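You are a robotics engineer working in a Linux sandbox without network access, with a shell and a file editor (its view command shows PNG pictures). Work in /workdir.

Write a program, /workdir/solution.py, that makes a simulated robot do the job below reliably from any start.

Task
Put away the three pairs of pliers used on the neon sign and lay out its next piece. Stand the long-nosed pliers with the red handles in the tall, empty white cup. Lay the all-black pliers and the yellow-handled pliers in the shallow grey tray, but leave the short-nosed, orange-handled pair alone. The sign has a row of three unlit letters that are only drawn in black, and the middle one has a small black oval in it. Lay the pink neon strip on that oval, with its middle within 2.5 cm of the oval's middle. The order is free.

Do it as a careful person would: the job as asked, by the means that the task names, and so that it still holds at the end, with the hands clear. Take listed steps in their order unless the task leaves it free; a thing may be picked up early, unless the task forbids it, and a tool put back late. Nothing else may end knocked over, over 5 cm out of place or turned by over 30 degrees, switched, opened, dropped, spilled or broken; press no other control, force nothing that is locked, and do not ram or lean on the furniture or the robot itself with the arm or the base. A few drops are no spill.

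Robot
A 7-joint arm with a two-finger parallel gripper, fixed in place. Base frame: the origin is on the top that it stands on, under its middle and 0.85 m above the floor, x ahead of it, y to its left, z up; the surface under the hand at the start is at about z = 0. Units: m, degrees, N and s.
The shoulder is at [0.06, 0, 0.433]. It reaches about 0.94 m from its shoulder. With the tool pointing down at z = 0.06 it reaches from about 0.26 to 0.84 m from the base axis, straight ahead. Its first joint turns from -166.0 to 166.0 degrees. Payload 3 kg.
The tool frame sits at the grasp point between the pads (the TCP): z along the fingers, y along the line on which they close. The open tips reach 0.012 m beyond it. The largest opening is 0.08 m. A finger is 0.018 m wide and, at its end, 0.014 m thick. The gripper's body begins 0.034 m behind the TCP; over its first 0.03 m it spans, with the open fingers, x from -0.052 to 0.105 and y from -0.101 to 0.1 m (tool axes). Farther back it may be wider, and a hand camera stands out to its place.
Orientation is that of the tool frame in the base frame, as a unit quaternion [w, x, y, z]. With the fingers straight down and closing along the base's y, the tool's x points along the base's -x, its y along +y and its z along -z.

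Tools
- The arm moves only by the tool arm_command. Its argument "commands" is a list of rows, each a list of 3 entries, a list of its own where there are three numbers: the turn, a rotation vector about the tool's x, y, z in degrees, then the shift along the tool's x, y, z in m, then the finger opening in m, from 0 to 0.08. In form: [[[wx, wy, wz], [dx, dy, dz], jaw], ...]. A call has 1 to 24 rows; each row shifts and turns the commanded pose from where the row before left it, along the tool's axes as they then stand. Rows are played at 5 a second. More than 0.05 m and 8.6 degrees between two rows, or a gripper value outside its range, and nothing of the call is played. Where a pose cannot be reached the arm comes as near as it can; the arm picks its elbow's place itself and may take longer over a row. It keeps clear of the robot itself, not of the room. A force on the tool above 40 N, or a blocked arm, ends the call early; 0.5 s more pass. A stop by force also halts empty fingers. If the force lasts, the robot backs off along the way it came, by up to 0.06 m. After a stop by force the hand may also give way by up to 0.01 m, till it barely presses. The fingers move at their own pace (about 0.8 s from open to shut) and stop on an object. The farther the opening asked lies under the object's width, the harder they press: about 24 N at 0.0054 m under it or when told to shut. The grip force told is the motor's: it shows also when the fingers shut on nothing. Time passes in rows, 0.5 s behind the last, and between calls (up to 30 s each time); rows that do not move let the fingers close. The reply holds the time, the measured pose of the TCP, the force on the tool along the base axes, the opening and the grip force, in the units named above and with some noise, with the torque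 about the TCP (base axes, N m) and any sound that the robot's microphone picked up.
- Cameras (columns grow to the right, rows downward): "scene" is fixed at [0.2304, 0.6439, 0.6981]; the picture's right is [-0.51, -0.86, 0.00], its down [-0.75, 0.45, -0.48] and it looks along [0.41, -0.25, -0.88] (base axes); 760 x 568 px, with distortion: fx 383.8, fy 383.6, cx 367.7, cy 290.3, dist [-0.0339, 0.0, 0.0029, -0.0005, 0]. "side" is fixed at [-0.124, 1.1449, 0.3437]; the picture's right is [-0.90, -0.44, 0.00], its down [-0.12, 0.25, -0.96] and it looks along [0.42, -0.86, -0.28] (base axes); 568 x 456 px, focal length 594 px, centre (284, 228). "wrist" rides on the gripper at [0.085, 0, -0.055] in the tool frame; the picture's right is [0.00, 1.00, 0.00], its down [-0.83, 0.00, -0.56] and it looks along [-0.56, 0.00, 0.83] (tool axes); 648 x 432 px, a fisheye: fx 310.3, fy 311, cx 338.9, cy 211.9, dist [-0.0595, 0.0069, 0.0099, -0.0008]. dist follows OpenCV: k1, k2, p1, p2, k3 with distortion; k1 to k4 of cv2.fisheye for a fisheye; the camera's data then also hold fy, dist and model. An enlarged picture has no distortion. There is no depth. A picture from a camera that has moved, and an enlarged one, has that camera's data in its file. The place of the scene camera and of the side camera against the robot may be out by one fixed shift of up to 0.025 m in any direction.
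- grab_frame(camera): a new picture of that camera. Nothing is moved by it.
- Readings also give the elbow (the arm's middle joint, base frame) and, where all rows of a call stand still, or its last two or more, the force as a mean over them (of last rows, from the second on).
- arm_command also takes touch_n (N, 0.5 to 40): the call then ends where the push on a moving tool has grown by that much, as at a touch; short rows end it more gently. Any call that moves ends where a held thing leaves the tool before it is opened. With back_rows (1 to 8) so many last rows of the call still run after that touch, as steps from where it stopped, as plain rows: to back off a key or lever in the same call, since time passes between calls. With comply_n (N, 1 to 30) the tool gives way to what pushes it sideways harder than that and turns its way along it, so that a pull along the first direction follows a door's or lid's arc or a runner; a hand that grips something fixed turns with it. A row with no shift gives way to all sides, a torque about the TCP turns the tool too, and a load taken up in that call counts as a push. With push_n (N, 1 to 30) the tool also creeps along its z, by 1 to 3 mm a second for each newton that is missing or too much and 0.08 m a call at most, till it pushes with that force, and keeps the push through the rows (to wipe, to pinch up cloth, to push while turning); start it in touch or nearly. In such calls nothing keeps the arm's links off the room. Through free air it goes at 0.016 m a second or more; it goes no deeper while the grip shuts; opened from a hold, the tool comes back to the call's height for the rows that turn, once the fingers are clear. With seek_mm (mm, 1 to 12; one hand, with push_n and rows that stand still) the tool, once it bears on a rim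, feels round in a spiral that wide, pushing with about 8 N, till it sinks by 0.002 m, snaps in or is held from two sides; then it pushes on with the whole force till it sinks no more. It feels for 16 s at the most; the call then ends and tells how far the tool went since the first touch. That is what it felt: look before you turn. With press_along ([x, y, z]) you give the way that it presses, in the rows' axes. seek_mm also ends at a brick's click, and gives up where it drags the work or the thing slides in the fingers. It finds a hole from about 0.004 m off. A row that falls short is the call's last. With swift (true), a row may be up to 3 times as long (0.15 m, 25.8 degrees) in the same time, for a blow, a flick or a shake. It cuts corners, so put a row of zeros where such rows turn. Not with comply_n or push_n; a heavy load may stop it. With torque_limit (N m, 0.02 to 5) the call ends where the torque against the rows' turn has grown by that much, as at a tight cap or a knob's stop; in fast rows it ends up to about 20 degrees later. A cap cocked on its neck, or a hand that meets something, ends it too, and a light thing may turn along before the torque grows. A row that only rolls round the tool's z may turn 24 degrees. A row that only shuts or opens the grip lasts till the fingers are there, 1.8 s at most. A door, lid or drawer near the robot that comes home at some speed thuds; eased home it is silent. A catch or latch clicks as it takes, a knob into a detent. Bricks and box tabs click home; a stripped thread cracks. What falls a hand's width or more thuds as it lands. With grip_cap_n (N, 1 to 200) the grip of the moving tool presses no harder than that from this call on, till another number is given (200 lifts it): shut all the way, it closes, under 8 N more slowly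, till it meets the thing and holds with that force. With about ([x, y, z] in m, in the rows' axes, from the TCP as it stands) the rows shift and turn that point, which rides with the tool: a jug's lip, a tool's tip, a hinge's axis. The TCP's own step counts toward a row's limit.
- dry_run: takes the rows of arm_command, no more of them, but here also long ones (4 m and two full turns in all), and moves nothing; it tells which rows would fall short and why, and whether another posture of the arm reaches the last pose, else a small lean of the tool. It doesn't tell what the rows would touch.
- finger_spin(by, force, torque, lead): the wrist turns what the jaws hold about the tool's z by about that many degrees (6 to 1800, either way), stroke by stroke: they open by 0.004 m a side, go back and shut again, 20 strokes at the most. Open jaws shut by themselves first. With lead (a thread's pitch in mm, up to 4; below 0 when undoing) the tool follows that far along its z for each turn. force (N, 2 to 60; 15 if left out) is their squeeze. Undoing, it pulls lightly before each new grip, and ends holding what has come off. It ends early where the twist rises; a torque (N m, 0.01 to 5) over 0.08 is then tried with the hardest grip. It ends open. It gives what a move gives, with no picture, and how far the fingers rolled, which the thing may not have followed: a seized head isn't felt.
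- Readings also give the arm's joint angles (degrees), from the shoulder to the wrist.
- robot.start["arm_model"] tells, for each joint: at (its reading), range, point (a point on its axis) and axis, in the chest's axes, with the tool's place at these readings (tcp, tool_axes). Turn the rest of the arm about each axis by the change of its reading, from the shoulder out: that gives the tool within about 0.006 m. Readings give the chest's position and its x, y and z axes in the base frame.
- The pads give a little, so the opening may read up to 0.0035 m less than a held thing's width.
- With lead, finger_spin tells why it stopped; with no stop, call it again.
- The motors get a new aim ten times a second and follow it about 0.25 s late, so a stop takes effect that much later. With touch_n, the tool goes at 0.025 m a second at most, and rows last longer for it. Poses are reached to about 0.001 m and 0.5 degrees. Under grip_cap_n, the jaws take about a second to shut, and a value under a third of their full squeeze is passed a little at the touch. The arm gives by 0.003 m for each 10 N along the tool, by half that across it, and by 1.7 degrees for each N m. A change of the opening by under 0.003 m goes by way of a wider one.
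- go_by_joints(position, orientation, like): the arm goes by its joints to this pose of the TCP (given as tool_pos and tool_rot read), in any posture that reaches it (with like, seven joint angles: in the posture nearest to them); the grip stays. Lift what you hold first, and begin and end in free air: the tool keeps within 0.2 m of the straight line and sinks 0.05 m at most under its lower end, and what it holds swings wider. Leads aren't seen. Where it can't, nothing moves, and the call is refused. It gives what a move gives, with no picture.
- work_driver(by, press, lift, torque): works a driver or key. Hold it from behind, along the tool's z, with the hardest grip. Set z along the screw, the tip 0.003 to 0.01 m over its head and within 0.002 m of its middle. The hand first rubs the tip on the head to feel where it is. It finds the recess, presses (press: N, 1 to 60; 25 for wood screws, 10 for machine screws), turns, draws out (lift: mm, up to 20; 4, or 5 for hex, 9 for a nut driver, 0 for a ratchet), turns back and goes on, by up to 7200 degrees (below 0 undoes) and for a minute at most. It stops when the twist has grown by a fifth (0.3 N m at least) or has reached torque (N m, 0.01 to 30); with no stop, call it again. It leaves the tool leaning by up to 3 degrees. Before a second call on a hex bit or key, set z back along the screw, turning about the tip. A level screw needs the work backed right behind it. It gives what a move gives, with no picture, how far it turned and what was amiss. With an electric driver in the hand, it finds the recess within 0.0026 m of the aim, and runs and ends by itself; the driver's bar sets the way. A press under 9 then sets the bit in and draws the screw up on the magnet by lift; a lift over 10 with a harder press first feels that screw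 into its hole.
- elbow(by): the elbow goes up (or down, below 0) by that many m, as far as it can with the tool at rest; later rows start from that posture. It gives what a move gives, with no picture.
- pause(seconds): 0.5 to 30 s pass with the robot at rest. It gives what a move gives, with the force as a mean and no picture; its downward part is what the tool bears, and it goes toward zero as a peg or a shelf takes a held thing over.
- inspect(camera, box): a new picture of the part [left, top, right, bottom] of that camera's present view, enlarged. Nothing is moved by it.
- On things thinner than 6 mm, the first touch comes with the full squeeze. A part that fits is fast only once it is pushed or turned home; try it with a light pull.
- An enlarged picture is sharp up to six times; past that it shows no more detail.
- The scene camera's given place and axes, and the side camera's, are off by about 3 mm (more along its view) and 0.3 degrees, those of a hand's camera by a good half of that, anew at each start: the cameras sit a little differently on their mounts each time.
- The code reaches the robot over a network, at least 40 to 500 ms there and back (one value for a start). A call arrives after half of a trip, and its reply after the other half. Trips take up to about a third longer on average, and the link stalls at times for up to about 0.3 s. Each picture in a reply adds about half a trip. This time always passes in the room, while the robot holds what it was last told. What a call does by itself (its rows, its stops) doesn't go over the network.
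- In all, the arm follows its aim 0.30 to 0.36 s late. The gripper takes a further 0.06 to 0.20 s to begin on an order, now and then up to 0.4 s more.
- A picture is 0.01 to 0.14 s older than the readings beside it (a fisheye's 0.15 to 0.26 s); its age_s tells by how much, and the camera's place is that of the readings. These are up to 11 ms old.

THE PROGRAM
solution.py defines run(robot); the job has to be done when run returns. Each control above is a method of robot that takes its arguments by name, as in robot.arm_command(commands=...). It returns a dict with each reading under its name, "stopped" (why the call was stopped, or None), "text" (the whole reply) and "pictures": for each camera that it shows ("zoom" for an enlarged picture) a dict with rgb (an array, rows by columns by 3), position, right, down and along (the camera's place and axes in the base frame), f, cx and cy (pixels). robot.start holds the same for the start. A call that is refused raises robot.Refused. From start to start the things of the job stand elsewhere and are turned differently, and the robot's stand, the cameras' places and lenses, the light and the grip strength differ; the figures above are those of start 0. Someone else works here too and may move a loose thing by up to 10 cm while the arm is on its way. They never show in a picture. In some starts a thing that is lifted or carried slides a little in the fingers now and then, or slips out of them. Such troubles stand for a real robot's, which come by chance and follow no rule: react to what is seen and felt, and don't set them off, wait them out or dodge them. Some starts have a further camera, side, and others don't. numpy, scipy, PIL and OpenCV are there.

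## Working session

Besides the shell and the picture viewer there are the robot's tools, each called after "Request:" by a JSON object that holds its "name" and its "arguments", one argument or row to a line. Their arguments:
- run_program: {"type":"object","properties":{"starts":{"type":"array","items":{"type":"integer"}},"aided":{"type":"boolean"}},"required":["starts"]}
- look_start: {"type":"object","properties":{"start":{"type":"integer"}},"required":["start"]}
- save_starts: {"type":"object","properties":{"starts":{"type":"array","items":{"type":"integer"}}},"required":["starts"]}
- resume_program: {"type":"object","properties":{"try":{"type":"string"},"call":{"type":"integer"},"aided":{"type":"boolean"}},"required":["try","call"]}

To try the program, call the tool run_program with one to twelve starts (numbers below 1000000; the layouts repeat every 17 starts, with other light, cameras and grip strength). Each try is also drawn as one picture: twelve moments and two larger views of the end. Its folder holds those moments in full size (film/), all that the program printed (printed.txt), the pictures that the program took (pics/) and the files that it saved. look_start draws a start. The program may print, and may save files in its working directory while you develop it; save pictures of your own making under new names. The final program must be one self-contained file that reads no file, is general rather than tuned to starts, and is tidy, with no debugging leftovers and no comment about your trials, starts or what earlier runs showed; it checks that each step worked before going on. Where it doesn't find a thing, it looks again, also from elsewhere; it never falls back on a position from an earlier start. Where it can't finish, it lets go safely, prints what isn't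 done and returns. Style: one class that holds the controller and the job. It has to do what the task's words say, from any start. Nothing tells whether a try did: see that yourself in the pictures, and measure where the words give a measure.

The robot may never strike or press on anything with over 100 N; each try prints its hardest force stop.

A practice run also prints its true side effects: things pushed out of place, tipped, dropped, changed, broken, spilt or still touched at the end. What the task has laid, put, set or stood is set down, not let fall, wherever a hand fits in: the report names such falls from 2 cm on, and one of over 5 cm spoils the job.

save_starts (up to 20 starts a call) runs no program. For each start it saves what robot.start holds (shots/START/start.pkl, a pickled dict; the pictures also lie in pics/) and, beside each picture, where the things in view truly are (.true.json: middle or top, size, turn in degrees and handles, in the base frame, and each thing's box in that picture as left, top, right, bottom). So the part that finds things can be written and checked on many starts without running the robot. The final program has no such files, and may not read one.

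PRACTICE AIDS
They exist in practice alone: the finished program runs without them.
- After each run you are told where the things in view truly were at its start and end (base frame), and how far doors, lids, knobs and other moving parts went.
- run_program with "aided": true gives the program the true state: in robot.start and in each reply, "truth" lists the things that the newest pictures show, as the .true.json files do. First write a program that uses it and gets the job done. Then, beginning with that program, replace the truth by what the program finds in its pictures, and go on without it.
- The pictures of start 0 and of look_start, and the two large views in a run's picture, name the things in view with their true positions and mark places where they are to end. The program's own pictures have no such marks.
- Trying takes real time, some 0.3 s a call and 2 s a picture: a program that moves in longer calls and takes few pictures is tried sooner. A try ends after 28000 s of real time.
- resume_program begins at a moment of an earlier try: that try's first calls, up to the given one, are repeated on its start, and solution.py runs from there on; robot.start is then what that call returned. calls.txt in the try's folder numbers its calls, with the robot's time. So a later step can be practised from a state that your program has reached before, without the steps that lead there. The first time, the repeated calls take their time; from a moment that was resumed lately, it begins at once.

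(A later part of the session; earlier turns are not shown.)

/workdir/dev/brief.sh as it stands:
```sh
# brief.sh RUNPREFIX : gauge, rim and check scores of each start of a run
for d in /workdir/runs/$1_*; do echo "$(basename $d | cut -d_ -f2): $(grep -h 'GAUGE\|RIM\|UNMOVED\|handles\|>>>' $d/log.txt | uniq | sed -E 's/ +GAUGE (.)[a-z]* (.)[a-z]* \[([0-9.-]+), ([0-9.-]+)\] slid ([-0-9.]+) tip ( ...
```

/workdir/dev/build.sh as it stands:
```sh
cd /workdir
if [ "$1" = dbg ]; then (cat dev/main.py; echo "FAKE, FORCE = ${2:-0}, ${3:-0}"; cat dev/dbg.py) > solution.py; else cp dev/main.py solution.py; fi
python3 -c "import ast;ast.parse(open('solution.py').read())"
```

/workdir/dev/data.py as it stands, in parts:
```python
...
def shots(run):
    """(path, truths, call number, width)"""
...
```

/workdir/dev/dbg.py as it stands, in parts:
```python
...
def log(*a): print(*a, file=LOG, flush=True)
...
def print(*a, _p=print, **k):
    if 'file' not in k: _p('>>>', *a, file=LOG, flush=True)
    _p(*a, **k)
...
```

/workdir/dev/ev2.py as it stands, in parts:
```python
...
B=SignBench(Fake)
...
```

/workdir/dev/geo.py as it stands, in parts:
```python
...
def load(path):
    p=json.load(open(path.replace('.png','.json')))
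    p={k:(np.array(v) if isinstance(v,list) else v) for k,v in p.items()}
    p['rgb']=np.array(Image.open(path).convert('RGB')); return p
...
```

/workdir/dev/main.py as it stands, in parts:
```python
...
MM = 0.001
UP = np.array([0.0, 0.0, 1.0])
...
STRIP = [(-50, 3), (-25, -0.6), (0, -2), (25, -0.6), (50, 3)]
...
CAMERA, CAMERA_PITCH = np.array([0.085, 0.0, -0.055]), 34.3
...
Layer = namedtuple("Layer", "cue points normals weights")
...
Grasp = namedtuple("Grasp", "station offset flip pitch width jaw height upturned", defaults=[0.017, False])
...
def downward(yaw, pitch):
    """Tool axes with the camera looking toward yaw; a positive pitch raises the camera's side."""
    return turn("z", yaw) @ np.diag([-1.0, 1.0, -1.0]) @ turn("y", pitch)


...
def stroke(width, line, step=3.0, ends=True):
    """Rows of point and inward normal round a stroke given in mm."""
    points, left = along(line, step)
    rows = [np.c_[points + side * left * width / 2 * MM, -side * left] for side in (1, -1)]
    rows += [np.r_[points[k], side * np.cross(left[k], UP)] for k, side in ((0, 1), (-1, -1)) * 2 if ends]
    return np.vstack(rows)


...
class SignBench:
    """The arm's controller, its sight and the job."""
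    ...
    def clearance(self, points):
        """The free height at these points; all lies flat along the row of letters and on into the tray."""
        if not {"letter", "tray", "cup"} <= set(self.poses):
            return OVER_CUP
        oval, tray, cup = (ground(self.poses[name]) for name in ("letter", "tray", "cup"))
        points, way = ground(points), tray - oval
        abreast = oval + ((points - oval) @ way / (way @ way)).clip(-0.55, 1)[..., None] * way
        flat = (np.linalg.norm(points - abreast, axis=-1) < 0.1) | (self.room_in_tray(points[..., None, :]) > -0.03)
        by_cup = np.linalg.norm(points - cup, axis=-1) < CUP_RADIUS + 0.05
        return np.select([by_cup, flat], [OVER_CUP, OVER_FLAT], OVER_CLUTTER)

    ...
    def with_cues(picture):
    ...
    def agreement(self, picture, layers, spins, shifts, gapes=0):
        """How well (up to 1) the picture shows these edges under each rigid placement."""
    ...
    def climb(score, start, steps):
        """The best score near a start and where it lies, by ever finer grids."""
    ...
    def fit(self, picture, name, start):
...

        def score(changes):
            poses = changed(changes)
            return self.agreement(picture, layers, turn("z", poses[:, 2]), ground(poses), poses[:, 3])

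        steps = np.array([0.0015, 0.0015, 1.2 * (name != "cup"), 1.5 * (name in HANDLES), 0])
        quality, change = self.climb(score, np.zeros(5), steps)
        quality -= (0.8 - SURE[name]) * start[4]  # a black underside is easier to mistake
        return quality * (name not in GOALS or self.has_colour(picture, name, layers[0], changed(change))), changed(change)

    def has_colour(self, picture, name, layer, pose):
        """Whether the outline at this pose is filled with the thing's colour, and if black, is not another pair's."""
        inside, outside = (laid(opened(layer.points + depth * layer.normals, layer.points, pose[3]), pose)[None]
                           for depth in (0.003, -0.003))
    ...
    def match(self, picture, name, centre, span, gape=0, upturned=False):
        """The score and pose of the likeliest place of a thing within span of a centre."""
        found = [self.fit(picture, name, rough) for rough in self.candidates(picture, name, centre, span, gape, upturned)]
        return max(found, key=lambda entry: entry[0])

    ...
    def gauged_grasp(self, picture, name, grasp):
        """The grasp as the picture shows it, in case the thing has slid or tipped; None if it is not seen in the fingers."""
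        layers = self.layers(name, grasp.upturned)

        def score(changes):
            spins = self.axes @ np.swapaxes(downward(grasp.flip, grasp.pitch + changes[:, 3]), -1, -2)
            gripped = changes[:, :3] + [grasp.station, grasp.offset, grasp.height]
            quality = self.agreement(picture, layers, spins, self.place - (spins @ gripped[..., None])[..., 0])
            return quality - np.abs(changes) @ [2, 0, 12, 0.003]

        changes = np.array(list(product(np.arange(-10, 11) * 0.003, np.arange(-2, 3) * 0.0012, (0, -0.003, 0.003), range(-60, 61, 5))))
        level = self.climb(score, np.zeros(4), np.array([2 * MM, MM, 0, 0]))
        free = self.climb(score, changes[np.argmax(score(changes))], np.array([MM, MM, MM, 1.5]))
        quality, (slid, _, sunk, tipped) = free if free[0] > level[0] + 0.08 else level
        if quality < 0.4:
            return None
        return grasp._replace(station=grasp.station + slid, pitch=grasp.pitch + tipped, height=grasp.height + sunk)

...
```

Request:
{"name": "run_program", "arguments": {
  "starts": [113,124,105,3,16,115],
  "aided": true
}}

```text
start 113: the program ran to its end; ended at 461 s after 211 calls; force stops 0; side effects: none; picture: runs/019_start113/film.png
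truly, at the start (base frame, m): long nose pliers middle [0.45, 0.106, 0.009], turned -104.0 degrees; white pen cup top [0.159, 0.692, 0.004], turned 98.0 degrees; black side pliers middle [0.528, 0.093, 0.009], turned 87.0 degrees; tray for cut strokes top [0.412, 0.75, 0.003], turned 90.0 degrees; yellow and black pliers middle [0.578, 0.021, 0.009], turned 113.0 degrees; pink neon piece middle [0.397, 0.428, 0.01], turned 90.0 degrees; upper letter outline top [0.485, 0.293, 0.004], turned 90.0 degrees; moving handle of the long nose pliers middle [0.47, 0.122, 0.009], turned to 0.0 degrees (shut 0.0, open 32.0); moving handle of the black side pliers middle [0.51, 0.094, 0.009], turned to 0.0 degrees (shut 0.0, open 32.0); soldering iron middle [0.398, -0.123, 0.107], turned -54.0 degrees; moving handle of the yellow and black pliers middle [0.563, 0.008, 0.009], turned to -0.0 degrees (shut 0.0, open 32.0); glue bottle middle [0.65, 0.1, 0.044], turned 110.0 degrees; longer bendable neon piece middle [0.666, 0.232, 0.01], turned 84.0 degrees; shorter bendable neon piece middle [0.654, -0.028, 0.01], turned -10.0 degrees; segment middle [0.667, 0.245, 0.01], turned to 0.0 degrees (shut -60.0, open 60.0); segment middle [0.664, -0.029, 0.01], turned to -0.0 degrees (shut -60.0, open 60.0)
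truly, at the end (base frame, m): long nose pliers middle [0.151, 0.689, 0.082], turned -24.0 degrees; white pen cup top [0.16, 0.692, 0.004], turned 98.0 degrees; black side pliers middle [0.345, 0.749, 0.009], turned -120.0 degrees; tray for cut strokes top [0.412, 0.75, 0.003], turned 90.0 degrees; yellow and black pliers middle [0.419, 0.713, 0.009], turned -147.0 degrees; pink neon piece middle [0.492, 0.27, 0.01], turned 33.0 degrees; upper letter outline top [0.485, 0.293, 0.004], turned 90.0 degrees; moving handle of the long nose pliers middle [0.149, 0.707, 0.101], turned to 0.1 degrees (shut 0.0, open 32.0); moving handle of the black side pliers middle [0.361, 0.739, 0.009], turned to 0.0 degrees (shut 0.0, open 32.0); marker pen middle [0.23, 0.9, 0.009], turned 170.0 degrees; moving handle of the yellow and black pliers middle [0.434, 0.7, 0.009], turned to -0.0 degrees (shut 0.0, open 32.0)
truly, parts that move: moving handle of the long nose pliers turns from 0 (shut) to 32 (open) degrees: 0 at the start, 0 to 20.7 on the way, 0.1 at the end; moving handle of the black side pliers turns from 0 (shut) to 32 (open) degrees: 0 at the start, 0 to 0 on the way, 0 at the end; moving handle of the yellow and black pliers turns from 0 (shut) to 32 (open) degrees: -0 at the start, -0 to -0 on the way, -0 at the end; segment turns from -60 (shut) to 60 (open) degrees: 0 at the start, 0 to 0 on the way, 0 at the end; segment turns from -60 (shut) to 60 (open) degrees: -0 at the start, -0 to -0 on the way, -0 at the end; segment turns from -60 (shut) to 60 (open) degrees: 0 at the start, 0 to 0 on the way, 0 at the end; segment turns from -60 (shut) to 60 (open) degrees: 0 at the start, 0 to 0 on the way, 0 at the end; segment turns from -60 (shut) to 60 (open) degrees: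 -0 at the start, -0 to -0 on the way, -0 at the end
red pliers into the cup: the fingers did not get round it
All done.

start 124: the program ran to its end; ended at 527 s after 242 calls; force stops 0; side effects: none; picture: runs/019_start124/film.png
truly, at the start (base frame, m): long nose pliers middle [0.322, -0.314, 0.009], turned -149.0 degrees; white pen cup top [0.348, 0.387, 0.004], turned 135.0 degrees; black side pliers middle [0.368, -0.379, 0.009], turned 42.0 degrees; tray for cut strokes top [0.751, 0.168, 0.003], turned 45.0 degrees; yellow and black pliers middle [0.353, -0.465, 0.009], turned 68.0 degrees; pink neon piece middle [0.512, -0.049, 0.01], turned 45.0 degrees; upper letter outline top [0.479, -0.207, 0.004], turned 45.0 degrees; neon sign middle [0.564, -0.315, 0.008], turned 45.0 degrees; segment middle [0.589, -0.357, 0.01], turned to 0.0 degrees (shut -60.0, open 60.0); segment middle [0.581, -0.363, 0.01], turned to 0.0 degrees (shut -60.0, open 60.0); segment middle [0.574, -0.37, 0.01], turned to 0.0 degrees (shut -60.0, open 60.0); longer bendable neon piece middle [0.564, -0.377, 0.01], turned 39.0 degrees; moving handle of the long nose pliers middle [0.348, -0.317, 0.009], turned to 0.0 degrees (shut 0.0, open 32.0); moving handle of the black side pliers middle [0.356, -0.365, 0.009], turned to 0.0 degrees (shut 0.0, open 32.0); glue bottle middle [0.46, -0.46, 0.044], turned 65.0 degrees; moving handle of the yellow and black pliers middle [0.333, -0.463, 0.009], turned to -0.0 degrees (shut 0.0, open 32.0)
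truly, at the end (base frame, m): long nose pliers middle [0.34, 0.387, 0.082], turned -46.0 degrees; white pen cup top [0.349, 0.387, 0.004], turned 135.0 degrees; black side pliers middle [0.749, 0.133, 0.009], turned -16.0 degrees; tray for cut strokes top [0.751, 0.168, 0.003], turned 45.0 degrees; yellow and black pliers middle [0.724, 0.226, 0.009], turned 19.0 degrees; pink neon piece middle [0.475, -0.23, 0.01], turned -11.0 degrees; upper letter outline top [0.479, -0.207, 0.004], turned 45.0 degrees; moving handle of the long nose pliers middle [0.344, 0.405, 0.101], turned to 0.0 degrees (shut 0.0, open 32.0)
truly, parts that move: segment turns from -60 (shut) to 60 (open) degrees: 0 at the start, 0 to 0 on the way, 0 at the end; segment turns from -60 (shut) to 60 (open) degrees: 0 at the start, 0 to 0 on the way, 0 at the end; segment turns from -60 (shut) to 60 (open) degrees: 0 at the start, 0 to 0 on the way, 0 at the end; moving handle of the long nose pliers turns from 0 (shut) to 32 (open) degrees: 0 at the start, 0 to 0.1 on the way, 0 at the end; moving handle of the black side pliers turns from 0 (shut) to 32 (open) degrees: 0 at the start, 0 to 0 on the way, 0 at the end; moving handle of the yellow and black pliers turns from 0 (shut) to 32 (open) degrees: -0 at the start, -0 to -0 on the way, -0 at the end; segment turns from -60 (shut) to 60 (open) degrees: -0 at the start, -0 to -0 on the way, -0 at the end; segment turns from -60 (shut) to 60 (open) degrees: -0 at the start, -0 to -0 on the way, -0 at the end
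red pliers into the cup: the fingers did not get round it
red pliers into the cup: it slipped out of the fingers
pink strip onto the oval: something is in the way
All done.

start 105: the program ran to its end; ended at 437 s after 195 calls; force stops 0; side effects: none; picture: runs/019_start105/film.png
truly, at the start (base frame, m): long nose pliers middle [0.45, 0.056, 0.009], turned -104.0 degrees; white pen cup top [0.015, 0.635, 0.004], turned 35.0 degrees; black side pliers middle [0.528, 0.043, 0.009], turned 87.0 degrees; tray for cut strokes top [0.412, 0.7, 0.003], turned 90.0 degrees; yellow and black pliers middle [0.578, -0.029, 0.009], turned 113.0 degrees; pink neon piece middle [0.397, 0.378, 0.01], turned 90.0 degrees; upper letter outline top [0.485, 0.243, 0.004], turned 90.0 degrees; neon sign middle [0.622, 0.226, 0.008], turned 90.0 degrees; length of soft neon flex middle [0.186, 0.29, 0.005]; segment middle [0.669, 0.215, 0.01], turned to 0.0 degrees (shut -60.0, open 60.0); segment middle [0.667, 0.195, 0.01], turned to 0.0 degrees (shut -60.0, open 60.0); moving handle of the long nose pliers middle [0.471, 0.072, 0.009], turned to 0.0 degrees (shut 0.0, open 32.0); longer bendable neon piece middle [0.666, 0.182, 0.01], turned 84.0 degrees; moving handle of the black side pliers middle [0.51, 0.044, 0.009], turned to 0.0 degrees (shut 0.0, open 32.0); neon flex coil middle [0.706, 0.569, 0.039], turned 90.0 degrees
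truly, at the end (base frame, m): long nose pliers middle [0.003, 0.624, 0.085], turned 4.0 degrees; white pen cup top [0.015, 0.635, 0.004], turned 35.0 degrees; black side pliers middle [0.377, 0.719, 0.009], turned -150.0 degrees; tray for cut strokes top [0.412, 0.7, 0.003], turned 90.0 degrees; yellow and black pliers middle [0.445, 0.671, 0.009], turned -178.0 degrees; pink neon piece middle [0.498, 0.224, 0.01], turned 34.0 degrees; upper letter outline top [0.485, 0.243, 0.004], turned 90.0 degrees; moving handle of the long nose pliers middle [0.001, 0.651, 0.103], turned to 15.9 degrees (shut 0.0, open 32.0); marker pen middle [0.23, 0.85, 0.009], turned 170.0 degrees
truly, parts that move: segment turns from -60 (shut) to 60 (open) degrees: 0 at the start, 0 to 0 on the way, 0 at the end; segment turns from -60 (shut) to 60 (open) degrees: 0 at the start, 0 to 0 on the way, 0 at the end; moving handle of the long nose pliers turns from 0 (shut) to 32 (open) degrees: 0 at the start, 0 to 15.9 on the way, 15.9 at the end; moving handle of the black side pliers turns from 0 (shut) to 32 (open) degrees: 0 at the start, 0 to 0 on the way, 0 at the end; moving handle of the yellow and black pliers turns from 0 (shut) to 32 (open) degrees: -0 at the start, -0 to -0 on the way, -0 at the end; segment turns from -60 (shut) to 60 (open) degrees: 0 at the start, 0 to 0 on the way, 0 at the end; segment turns from -60 (shut) to 60 (open) degrees: -0 at the start, -0 to -0 on the way, -0 at the end; segment turns from -60 (shut) to 60 (open) degrees: 0 at the start, 0 to 0 on the way, 0 at the end
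black pliers into the tray: it slipped out of the fingers
pink strip onto the oval: the fingers did not get round it
All done.

start 3: the program ran to its end; ended at 349 s after 159 calls; force stops 0; side effects: none; picture: runs/019_start3/film.png
truly, at the start (base frame, m): long nose pliers middle [0.45, 0.056, 0.009], turned -104.0 degrees; white pen cup top [0.015, 0.635, 0.004], turned 35.0 degrees; black side pliers middle [0.528, 0.043, 0.009], turned 87.0 degrees; tray for cut strokes top [0.413, 0.7, 0.003], turned 90.0 degrees; yellow and black pliers middle [0.578, -0.029, 0.009], turned 113.0 degrees; pink neon piece middle [0.397, 0.378, 0.01], turned 90.0 degrees; upper letter outline top [0.485, 0.242, 0.004], turned 90.0 degrees; length of soft neon flex middle [0.186, 0.289, 0.005]; neon sign middle [0.622, 0.226, 0.008], turned 90.0 degrees; moving handle of the long nose pliers middle [0.471, 0.072, 0.009], turned to 0.0 degrees (shut 0.0, open 32.0); segment middle [0.669, 0.214, 0.01], turned to 0.0 degrees (shut -60.0, open 60.0); segment middle [0.668, 0.204, 0.01], turned to 0.0 degrees (shut -60.0, open 60.0); neon flex coil middle [0.706, 0.569, 0.039], turned 90.0 degrees; segment middle [0.667, 0.194, 0.01], turned to 0.0 degrees (shut -60.0, open 60.0); longer bendable neon piece middle [0.666, 0.182, 0.01], turned 84.0 degrees; moving handle of the black side pliers middle [0.51, 0.044, 0.009], turned to 0.0 degrees (shut 0.0, open 32.0)
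truly, at the end (base frame, m): long nose pliers middle [0.03, 0.626, 0.086], turned 170.0 degrees; white pen cup top [0.014, 0.635, 0.004], turned 35.0 degrees; black side pliers middle [0.431, 0.681, 0.009], turned -151.0 degrees; tray for cut strokes top [0.412, 0.7, 0.003], turned 90.0 degrees; yellow and black pliers middle [0.354, 0.703, 0.009], turned 61.0 degrees; pink neon piece middle [0.495, 0.222, 0.01], turned 33.0 degrees; upper letter outline top [0.485, 0.242, 0.004], turned 90.0 degrees; moving handle of the long nose pliers middle [0.039, 0.641, 0.105], turned to 0.0 degrees (shut 0.0, open 32.0); marker pen middle [0.23, 0.85, 0.009], turned 170.0 degrees
truly, parts that move: moving handle of the long nose pliers turns from 0 (shut) to 32 (open) degrees: 0 at the start, 0 to 0 on the way, 0 at the end; segment turns from -60 (shut) to 60 (open) degrees: 0 at the start, 0 to 0 on the way, 0 at the end; segment turns from -60 (shut) to 60 (open) degrees: 0 at the start, 0 to 0 on the way, 0 at the end; segment turns from -60 (shut) to 60 (open) degrees: 0 at the start, 0 to 0 on the way, 0 at the end; moving handle of the black side pliers turns from 0 (shut) to 32 (open) degrees: 0 at the start, 0 to 0 on the way, 0 at the end; moving handle of the yellow and black pliers turns from 0 (shut) to 32 (open) degrees: -0 at the start, -0 to -0 on the way, -0 at the end; segment turns from -60 (shut) to 60 (open) degrees: -0 at the start, -0 to -0 on the way, -0 at the end; segment turns from -60 (shut) to 60 (open) degrees: -0 at the start, -0 to -0 on the way, -0 at the end
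All done.

start 16: the program ran to its end; ended at 314 s after 159 calls; force stops 0; side effects: none; picture: runs/019_start16/film.png
truly, at the start (base frame, m): long nose pliers middle [0.45, 0.056, 0.009], turned -104.0 degrees; white pen cup top [0.083, 0.573, 0.004], turned 179.0 degrees; black side pliers middle [0.528, 0.043, 0.009], turned 87.0 degrees; tray for cut strokes top [0.412, 0.7, 0.003], turned 90.0 degrees; yellow and black pliers middle [0.578, -0.029, 0.009], turned 113.0 degrees; pink neon piece middle [0.397, 0.378, 0.01], turned 90.0 degrees; upper letter outline top [0.485, 0.243, 0.004], turned 90.0 degrees; glue bottle middle [0.65, 0.05, 0.044], turned 110.0 degrees; moving handle of the black side pliers middle [0.51, 0.044, 0.009], turned to 0.0 degrees (shut 0.0, open 32.0); moving handle of the long nose pliers middle [0.471, 0.072, 0.009], turned to 0.0 degrees (shut 0.0, open 32.0); longer bendable neon piece middle [0.666, 0.182, 0.01], turned 84.0 degrees; segment middle [0.667, 0.195, 0.01], turned to 0.0 degrees (shut -60.0, open 60.0); segment middle [0.668, 0.205, 0.01], turned to 0.0 degrees (shut -60.0, open 60.0); neon sign middle [0.622, 0.226, 0.008], turned 90.0 degrees; segment middle [0.669, 0.215, 0.01], turned to 0.0 degrees (shut -60.0, open 60.0); moving handle of the yellow and black pliers middle [0.563, -0.042, 0.009], turned to -0.0 degrees (shut 0.0, open 32.0)
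truly, at the end (base frame, m): long nose pliers middle [0.075, 0.567, 0.082], turned -12.0 degrees; white pen cup top [0.084, 0.573, 0.004], turned 179.0 degrees; black side pliers middle [0.441, 0.686, 0.009], turned -150.0 degrees; tray for cut strokes top [0.412, 0.7, 0.003], turned 90.0 degrees; yellow and black pliers middle [0.355, 0.7, 0.009], turned 61.0 degrees; pink neon piece middle [0.497, 0.221, 0.01], turned 33.0 degrees; upper letter outline top [0.485, 0.243, 0.004], turned 90.0 degrees; moving handle of the long nose pliers middle [0.069, 0.584, 0.1], turned to 0.1 degrees (shut 0.0, open 32.0); moving handle of the yellow and black pliers middle [0.335, 0.704, 0.009], turned to -0.0 degrees (shut 0.0, open 32.0); marker pen middle [0.23, 0.85, 0.009], turned 170.0 degrees
truly, parts that move: moving handle of the black side pliers turns from 0 (shut) to 32 (open) degrees: 0 at the start, 0 to 0 on the way, 0 at the end; moving handle of the long nose pliers turns from 0 (shut) to 32 (open) degrees: 0 at the start, 0 to 0.1 on the way, 0.1 at the end; segment turns from -60 (shut) to 60 (open) degrees: 0 at the start, 0 to 0 on the way, 0 at the end; segment turns from -60 (shut) to 60 (open) degrees: 0 at the start, 0 to 0 on the way, 0 at the end; segment turns from -60 (shut) to 60 (open) degrees: 0 at the start, 0 to 0 on the way, 0 at the end; moving handle of the yellow and black pliers turns from 0 (shut) to 32 (open) degrees: -0 at the start, -0 to -0 on the way, -0 at the end; segment turns from -60 (shut) to 60 (open) degrees: -0 at the start, -0 to -0 on the way, -0 at the end; segment turns from -60 (shut) to 60 (open) degrees: -0 at the start, -0 to -0 on the way, -0 at the end
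All done.

start 115: the program ran to its end; ended at 349 s after 182 calls; force stops 0; side effects: none; picture: runs/019_start115/film.png
truly, at the start (base frame, m): long nose pliers middle [0.45, 0.056, 0.009], turned -104.0 degrees; white pen cup top [0.182, 0.693, 0.004], turned 161.0 degrees; black side pliers middle [0.528, 0.043, 0.009], turned 87.0 degrees; tray for cut strokes top [0.413, 0.7, 0.003], turned 90.0 degrees; yellow and black pliers middle [0.578, -0.029, 0.009], turned 113.0 degrees; pink neon piece middle [0.397, 0.378, 0.01], turned 90.0 degrees; upper letter outline top [0.485, 0.242, 0.004], turned 90.0 degrees; length of soft neon flex middle [0.186, 0.289, 0.005]
truly, at the end (base frame, m): long nose pliers middle [0.17, 0.692, 0.084], turned -27.0 degrees; white pen cup top [0.183, 0.692, 0.004], turned 160.0 degrees; black side pliers middle [0.433, 0.678, 0.009], turned -151.0 degrees; tray for cut strokes top [0.412, 0.7, 0.003], turned 90.0 degrees; yellow and black pliers middle [0.357, 0.71, 0.009], turned 93.0 degrees; pink neon piece middle [0.498, 0.22, 0.01], turned 34.0 degrees; upper letter outline top [0.485, 0.242, 0.004], turned 90.0 degrees; moving handle of the long nose pliers middle [0.172, 0.711, 0.103], turned to 2.9 degrees (shut 0.0, open 32.0); moving handle of the yellow and black pliers middle [0.337, 0.703, 0.009], turned to -0.0 degrees (shut 0.0, open 32.0); marker pen middle [0.23, 0.85, 0.009], turned 170.0 degrees; small spray bottle trigger middle [0.21, 1.069, 0.18], turned to -0.0 degrees (shut 0.0, open 20.0); moving handle of the black side pliers middle [0.442, 0.661, 0.009], turned to 0.0 degrees (shut 0.0, open 32.0); sponge middle [0.21, 0.98, 0.016]
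truly, parts that move: moving handle of the black side pliers turns from 0 (shut) to 32 (open) degrees: 0 at the start, 0 to 0 on the way, 0 at the end; moving handle of the long nose pliers turns from 0 (shut) to 32 (open) degrees: 0 at the start, 0 to 2.9 on the way, 2.9 at the end; moving handle of the yellow and black pliers turns from 0 (shut) to 32 (open) degrees: -0 at the start, -0 to -0 on the way, -0 at the end; segment turns from -60 (shut) to 60 (open) degrees: 0 at the start, 0 to 0 on the way, 0 at the end; segment turns from -60 (shut) to 60 (open) degrees: 0 at the start, 0 to 0 on the way, 0 at the end; segment turns from -60 (shut) to 60 (open) degrees: -0 at the start, -0 to -0 on the way, -0 at the end; segment turns from -60 (shut) to 60 (open) degrees: 0 at the start, 0 to 0 on the way, 0 at the end; segment turns from -60 (shut) to 60 (open) degrees: 0 at the start, 0 to 0 on the way, 0 at the end
red pliers into the cup: it slipped out of the fingers
All done.
```

```bash
cd /workdir && sh dev/brief.sh 019 | cut -c1-380; grep -h CARRY runs/019_*/log.txt | python3 -c "
import sys,json
for l in sys.stdin:
    v=json.loads(l[l.index('['):]); print(len(v),v[0],v[2],min(v),max(v),sum(x<70 for x in v),end=' | ')"; echo; sh dev/story.sh 019_start124 165 215 | cut -c1-170; sh dev/story.sh 019_start113 80 160 | cut -c1-170
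```

```text
start105: bg:.69,.73,2,0 [b slipped] bg:.69,.73,6,0 bh:.7,.7,-2,0 yg:.57,.58,-3,0 yh:.56,.56,1,0 h0 rg:.92,.92,-1,0 rh:.91,.92,0,0 R.74 h.108 [p round] pg:.78,.81,2,0 ph:.7,.8,2,-7 h.109 >>> All done. 
start113: bg:.64,.68,1,0 bh:.62,.67,-4,0 yg:.59,.59,2,0 yh:.59,.6,1,0 h0 [r round] h0 rg:.86,.88,-1,0 h0 rg:.88,.91,-3,0 rh:.93,.93,0,0 R.7 h.2 pg:.85,.85,1,0 ph:.77,.86,1,-6 h.208 >>> All done. 
start115: bg:.69,.73,2,0 bh:.66,.72,5,0 yg:.53,.58,-2,0 yh:.59,.6,-1,0 h0 rg:.92,.92,-1,0 [r slipped] h0 rg:.91,.92,-2,0 rh:.94,.94,-1,0 R.76 h.207 pg:.71,.73,1,0 ph:.65,.79,3,-7 h.202 >>> All done. 
start124: bg:.66,.69,-1,0 bh:.82,.83,4,0 yg:.56,.62,-2,0 yh:.64,.65,6,0 h0 [r round] h0 rg:.9,.92,1,0 [r slipped] h0 rg:.89,.9,0,0 rh:.88,.9,-0,0 R.7 h.11 pg:.66,.68,10,0 ph:.67,.75,-2,-11 [p way] ph:.75,.76,-0,0 pg:.66,.74,5,-9 ph:.74,.75,0,0 h.114 >>> All done. 
start16: bg:.66,.67,3,0 bh:.4,.75,-0,14 yg:.48,.58,6,-1 yh:.66,.65,-0,0 h0 rg:.82,.88,-3,0 rh:.91,.92,4,0 R.73 h.115 pg:.78,.8,1,0 ph:.74,.83,3,-4 h.115 >>> All done. 
start3: bg:.66,.68,3,0 bh:.67,.72,5,0 yg:.61,.61,4,0 yh:.66,.66,-2,0 h0 rg:.93,.93,-0,0 rh:.79,.86,-4,0 R.74 h.104 pg:.84,.86,1,0 ph:.79,.83,1,0 h.101 >>> All done. 
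20 59 59 57 109 13 | 13 59 59 57 59 13 | 22 59 58 57 59 22 | 21 113 119 113 328 0 | 7 110 110 57 110 3 | 21 60 60 60 143 9 | 22 59 59 58 65 22 | 14 111 110 58 111 1 | 19 115 123 115 330 0 | 8 93 93 56 93 5 | 20 59 59 57 110 12 | 24 59 59 57 141 18 | 20 113 119 113 328 0 | 20 91 118 91 329 0 | 8 93 93 57 93 5 | 20 59 59 57 59 20 | 24 59 59 58 59 24 | 22 70 86 70 326 0 | 8 92 92 57 92 5 | 8 108 108 108 249 0 | 8 79 74 57 80 1 | 3 76 57 57 76 1 | 20 59 59 56 109 13 | 24 59 58 54 107 21 | 19 114 120 114 330 0 | 8 92 92 57 92 5 | 20 59 59 57 110 13 | 24 59 59 57 59 24 | 21 114 119 114 327 0 | 8 92 92 57 92 5 | 
#169 see pink:0.94@0.514,-0.047,45,g0
GRASP pink [0.0,-0.0018,0.0,0.0,0.0085,0.0185,0.017,0.0]
#172 touch [0.514,-0.0482,0.0163]
    T pink [0.512,-0.048,0.01,50.0,0.0]
GAUGE pink grip [0.66,0.68] slid 10.0 tip 0.0 sunk 0.0
    T pink [0.476,-0.23,0.05,-10.0,0.0]
GAUGE pink held [0.67,0.75] slid -2.0 tip -11.0 sunk 0.0
#182 touch [0.4769,-0.2306,0.0266]
#187 see letter:0.83@0.470,-0.231,44,g0
>>> pink strip onto the oval: something is in the way
    T pink [0.479,-0.232,0.049,-11.0,11.0]
GAUGE pink held [0.75,0.76] slid -0.0 tip 0.0 sunk 0.0
#192 touch [0.4786,-0.2361,0.0267]
    T pink [0.48,-0.235,0.01,-11.0,0.0]
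#201 see letter:0.85@0.470,-0.230,44,g0 pink:0.89@0.481,-0.235,348,g0
DONE? pink False
#205 see pink:0.9@0.481,-0.235,348,g0
GRASP pink [0.0,-0.0018,0.0,0.0,0.0085,0.0185,0.017,0.0]
#210 see pink:0.94@0.482,-0.235,348,g0
GRASP pink [0.0,-0.0018,0.0,0.0,0.0085,0.0185,0.017,0.0]
#213 touch [0.4814,-0.236,0.0162]
#82 see cup:0.78@0.158,0.691,0,g0
DONE handles 0.0
DONE? red False
#86 see red:0.95@0.453,0.084,258,g0
GRASP red [-0.087,0.0,180.0,25.0,0.0455,0.0558,0.017,0.0]
#91 see red:0.96@0.454,0.083,258,g2
GRASP red [-0.087,0.0,180.0,25.0,0.0455,0.0579,0.017,0.0]
#94 touch [0.4725,0.1687,0.0189]
>>> red pliers into the cup: the fingers did not get round it
    T red [0.429,0.108,0.009,-85.0,0.0]
#104 see cup:0.76@0.158,0.691,0,g0
DONE handles 0.0
DONE? red False
#108 see red:0.95@0.438,0.087,267,g19
GRASP red [-0.052,0.0,0.0,25.0,0.0426,0.0765,0.017,0.0]
#113 see red:0.96@0.438,0.086,267,g20
GRASP red [0.008,0.0,0.0,12.0,0.014,0.024,0.017,0.0]
#116 touch [0.4366,0.0773,0.018]
    T red [0.431,0.111,0.009,-94.0,0.0]
GAUGE red grip [0.86,0.88] slid -1.0 tip 0.0 sunk 0.0
#125 touch [0.4455,0.0744,0.0198]
    T red [0.445,0.109,0.009,-102.0,1.0]
#134 see cup:0.75@0.158,0.691,0,g0
DONE handles 0.0
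DONE? red False
#138 see red:0.94@0.449,0.087,260,g1
GRASP red [-0.087,0.0,180.0,25.0,0.0455,0.0568,0.017,0.0]
#143 see red:0.95@0.450,0.087,260,g1
GRASP red [-0.087,0.0,180.0,25.0,0.0455,0.0577,0.017,0.0]
#146 touch [0.4659,0.1727,0.019]
    T red [0.449,0.105,0.009,-100.0,0.0]
GAUGE red grip [0.88,0.91] slid -3.0 tip 0.0 sunk 0.0
GAUGE red held [0.93,0.93] slid 0.0 tip 0.0 sunk 0.0
RIM 0.7
#160 touch [0.1739,0.6855,0.1586]
```

```bash
cd /workdir && sh dev/story.sh 019_start16 20 45 | cut -c1-150; python3 - <<'E'
p='dev/main.py'; s=open(p).read()
def rep(a,b):
    global s
    assert s.count(a)==1,(a,s.count(a)); s=s.replace(a,b)
def between(a,b,new):
    global s
    i=s.index(a); j=s.index(b,i); s=s[:i]+new+s[j:]
between("        abreast = oval +","        by_cup =",'''        share = ((points - oval) @ way / (way @ way)).clip(-0.55, 1)
        flat = np.linalg.norm(points - oval - share[..., None] * way, axis=-1) < np.where(share > 0, 0.16, 0.1)
''')
between("        def score(changes):\n            spins = self.axes","        if quality < 0.4:",'''        def score(changes):
            spins = self.axes @ np.swapaxes(downward(grasp.flip + changes[:, 4], grasp.pitch + changes[:, 3]), -1, -2)
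            gripped = changes[:, :3] + [grasp.station, grasp.offset, grasp.height]
            quality = self.agreement(picture, layers, spins, self.place - (spins @ gripped[..., None])[..., 0])
            return quality - np.abs(changes) @ [2, 0, 12, 0.003, 0]

        slides, shifts = np.arange(-10, 11) * 0.003, np.arange(-2, 3) * 0.0012
        changes = np.array(list(product(slides, shifts, (0, -0.003, 0.003), range(-60, 61, 5), [0])))
        level = self.climb(score, np.zeros(5), np.array([2 * MM, MM, 0, 0, 1]))
        free = self.climb(score, changes[np.argmax(score(changes))], np.array([MM, MM, MM, 1.5, 1]))
        quality, (slid, _, sunk, tipped, _) = free if free[0] > level[0] + 0.08 else level
''')
open(p,'w').write(s)
E
cd dev && cat > t7.py <<'E'
from ev2 import *
from multiprocessing import Pool
import main_017
name=sys.argv[1]
cases=[]
for d in sorted(glob.glob('/workdir/runs/01[2-59]*')):
    run=os.path.basename(d);S={s[2]:s for s in shots(run)};n=None;tool=None;g=None
    for l in open(d+'/log.txt'):
        m=re.match(r'#(\d+) PIC',l)
        if m: n=int(m[1])
        m=re.match(r'#\d+ arm t=\S+ (\[.*?\])',l)
        if m: tool=np.array(json.loads(m[1]))
        m=re.search(r'GRASP '+name+r' (\[.*?\])',l)
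        if m: g=Grasp(*json.loads(m[1]))
        if 'GAUGE '+name in l and n in S and name in S[n][1] and S[n][1][name][4]<25 and tool[2]<.13: cases.append((run,n,S[n][0],S[n][1][name],tool,g))
cases=cases[::int(sys.argv[2])]
print(len(cases))
def one(a):
    (run,n,f,t,tool,g),par=a
    p=B.with_cues(load(f))
    cam=np.array([p['right'],p['down'],p['along']]).T
    c,s_=np.cos(np.radians(CAMERA_PITCH)),np.sin(np.radians(CAMERA_PITCH))
    axes=cam@np.array([[0,1,0],[-c,0,-s_],[-s_,0,c]])
    B.reading={'tool_pos':tool,'tool_rot':np.roll(Rotation.from_matrix(axes).as_quat(),1)}
    if name=='pink' and par!='old':
        h,we=par;rows=stroke(7,STRIP); w=np.ones(len(rows)); w[-4:]=we
        B.layers=lambda *a:[Layer('pink',rows[:,:3]+h*UP,rows[:,3:],w)]
    lengthwise=axes@downward(g.flip,g.pitch)[0]
    true=(tool-np.r_[t[:2],t[3]])@lengthwise
    g=g._replace(height=0.0172 if g.pitch<1 else .019)
    r=(main_017.SignBench.gauged_grasp if par=='old' else SignBench.gauged_grasp)(B,p,name,g)
    return (99,99,t[4]) if r is None else ((r.station-true)*1e3,r.pitch-g.pitch,t[4])
if __name__=='__main__':
  for par in eval(sys.argv[3]):
    with Pool(2) as P:
        e=np.array(P.map(one,[(c,par) for c in cases]));print(par,'med',np.median(np.abs(e[:,0])).round(1),np.round(e[:,0]).astype(int).tolist(),'TIPS',[(int(a),int(b)) for a,b in e[:,1:] if abs(a)>2 or b>3],flush=True)
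E
time python3 t7.py pink 1 "['old',(.011,1),(.011,4),(.0135,1),(.0135,4),(.0125,2.5)]"
```

```text
#23 see black:0.81@0.522,0.104,88,g0
GRASP black [-0.05,0.0,0.0,0.0,0.0413,0.0516,0.017,0.0]
#26 touch [0.5201,0.0534,0.0163]
    T black [0.526,0.043,0.009,88.0,0.0]
GAUGE black grip [0.66,0.67] slid 3.0 tip 0.0 sunk 0.0
    T black [0.437,0.684,0.043,-151.0,23.0]
GAUGE black held [0.4,0.75] slid -0.0 tip 14.0 sunk -0.0
#36 touch [0.4252,0.6695,0.0179]
    T black [0.44,0.686,0.011,-150.0,1.0]
#45 see tray:0.88@0.411,0.701,180,g0 black:0.87@0.388,0.649,210,g0
DONE? black True
53
old med 2.7 [4, 4, 2, 5, -3, -3, -5, -4, -24, -28, 0, 2, 2, 3, 3, -3, -2, 1, -1, 3, 0, -5, -2, -6, 0, 0, -5, -5, 0, -1, -1, 10, 3, -4, -4, 2, 5, 1, -2, 2, -3, -3, -2, 1, -6, 4, 7, 3, 2, -2, 0, -3, -3] TIPS [(-6, 1), (-8, 1), (-6, 1), (0, 8), (0, 6), (-7, 1), (-7, 0), (-6, 0), (-5, 0), (-8, 1), (-4, 0), (-6, 0), (-5, 1), (-6, 0), (-6, 0), (-5, 1), (-7, 1), (-33, 0), (-7, 0), (0, 11), (-9, 0), (-8, 9), (-4, 1)]
(0.011, 1) med 5.2 [-4, -4, -3, -4, -7, -7, -6, -6, -23, -26, -4, -6, -4, -4, -4, -6, -5, -3, -4, -6, -6, -9, -5, -7, -4, -4, -7, -6, -6, -4, -5, -3, -3, -6, -6, -4, -5, -4, -7, -7, -6, -7, -6, -7, -5, -5, -5, -5, -4, -5, -5, -8, -6] TIPS [(0, 8), (0, 6), (-2, 0), (0, 11), (0, 9)]
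(0.011, 4) med 5.5 [-4, -4, -4, -4, -7, -6, -6, -6, -58, -59, -5, -7, -4, -3, -4, -7, -5, -3, -4, -6, -5, -9, -6, -7, -4, -3, -7, -5, -7, -6, -5, -4, -3, -6, -6, -4, -5, -4, -7, -7, -7, -8, -7, -8, -5, -4, -6, -5, -4, -6, -5, -8, -6] TIPS [(0, 8), (0, 6), (-35, 0), (-36, 1), (0, 11), (0, 9)]
(0.0135, 1) med 3.9 [-2, -2, -2, -2, -5, -7, -6, -5, -23, -25, -2, -4, -3, -3, -3, -6, -4, -2, -4, -4, -3, -6, -3, -6, -4, -3, -6, -6, -3, -4, -4, -1, -2, -5, -5, -3, -4, -3, -4, -4, -6, -6, -4, -6, 0, -1, -3, -2, -1, -5, -4, -5, -5] TIPS [(0, 8), (0, 6), (0, 11), (0, 9)]
(0.0135, 4) med 3.9 [-2, -2, -2, -2, -7, -7, -6, -5, -25, -27, -2, -4, -2, -3, -3, -6, -4, -3, -4, -4, -3, -6, -3, -6, -4, -3, -5, -6, -3, -4, -4, -1, -3, -4, -5, -3, -4, -3, -5, -4, -6, -6, -5, -6, -2, -3, -3, -2, -1, -5, -4, -5, -5] TIPS [(0, 8), (0, 6), (0, 11), (0, 9)]
(0.0125, 2.5) med 4.6 [-2, -3, -2, -2, -5, -7, -7, -5, -24, -25, -3, -5, -3, -4, -4, -5, -5, -4, -4, -5, -4, -7, -4, -7, -5, -4, -6, -6, -4, -5, -5, -3, -4, -4, -5, -3, -4, -3, -6, -5, -7, -5, -6, -7, -2, -3, -4, -3, -2, -4, -6, -6, -6] TIPS [(0, 8), (0, 6), (0, 11), (0, 9)]
real	0m51.918s
user	1m31.710s
sys	0m4.831s
```

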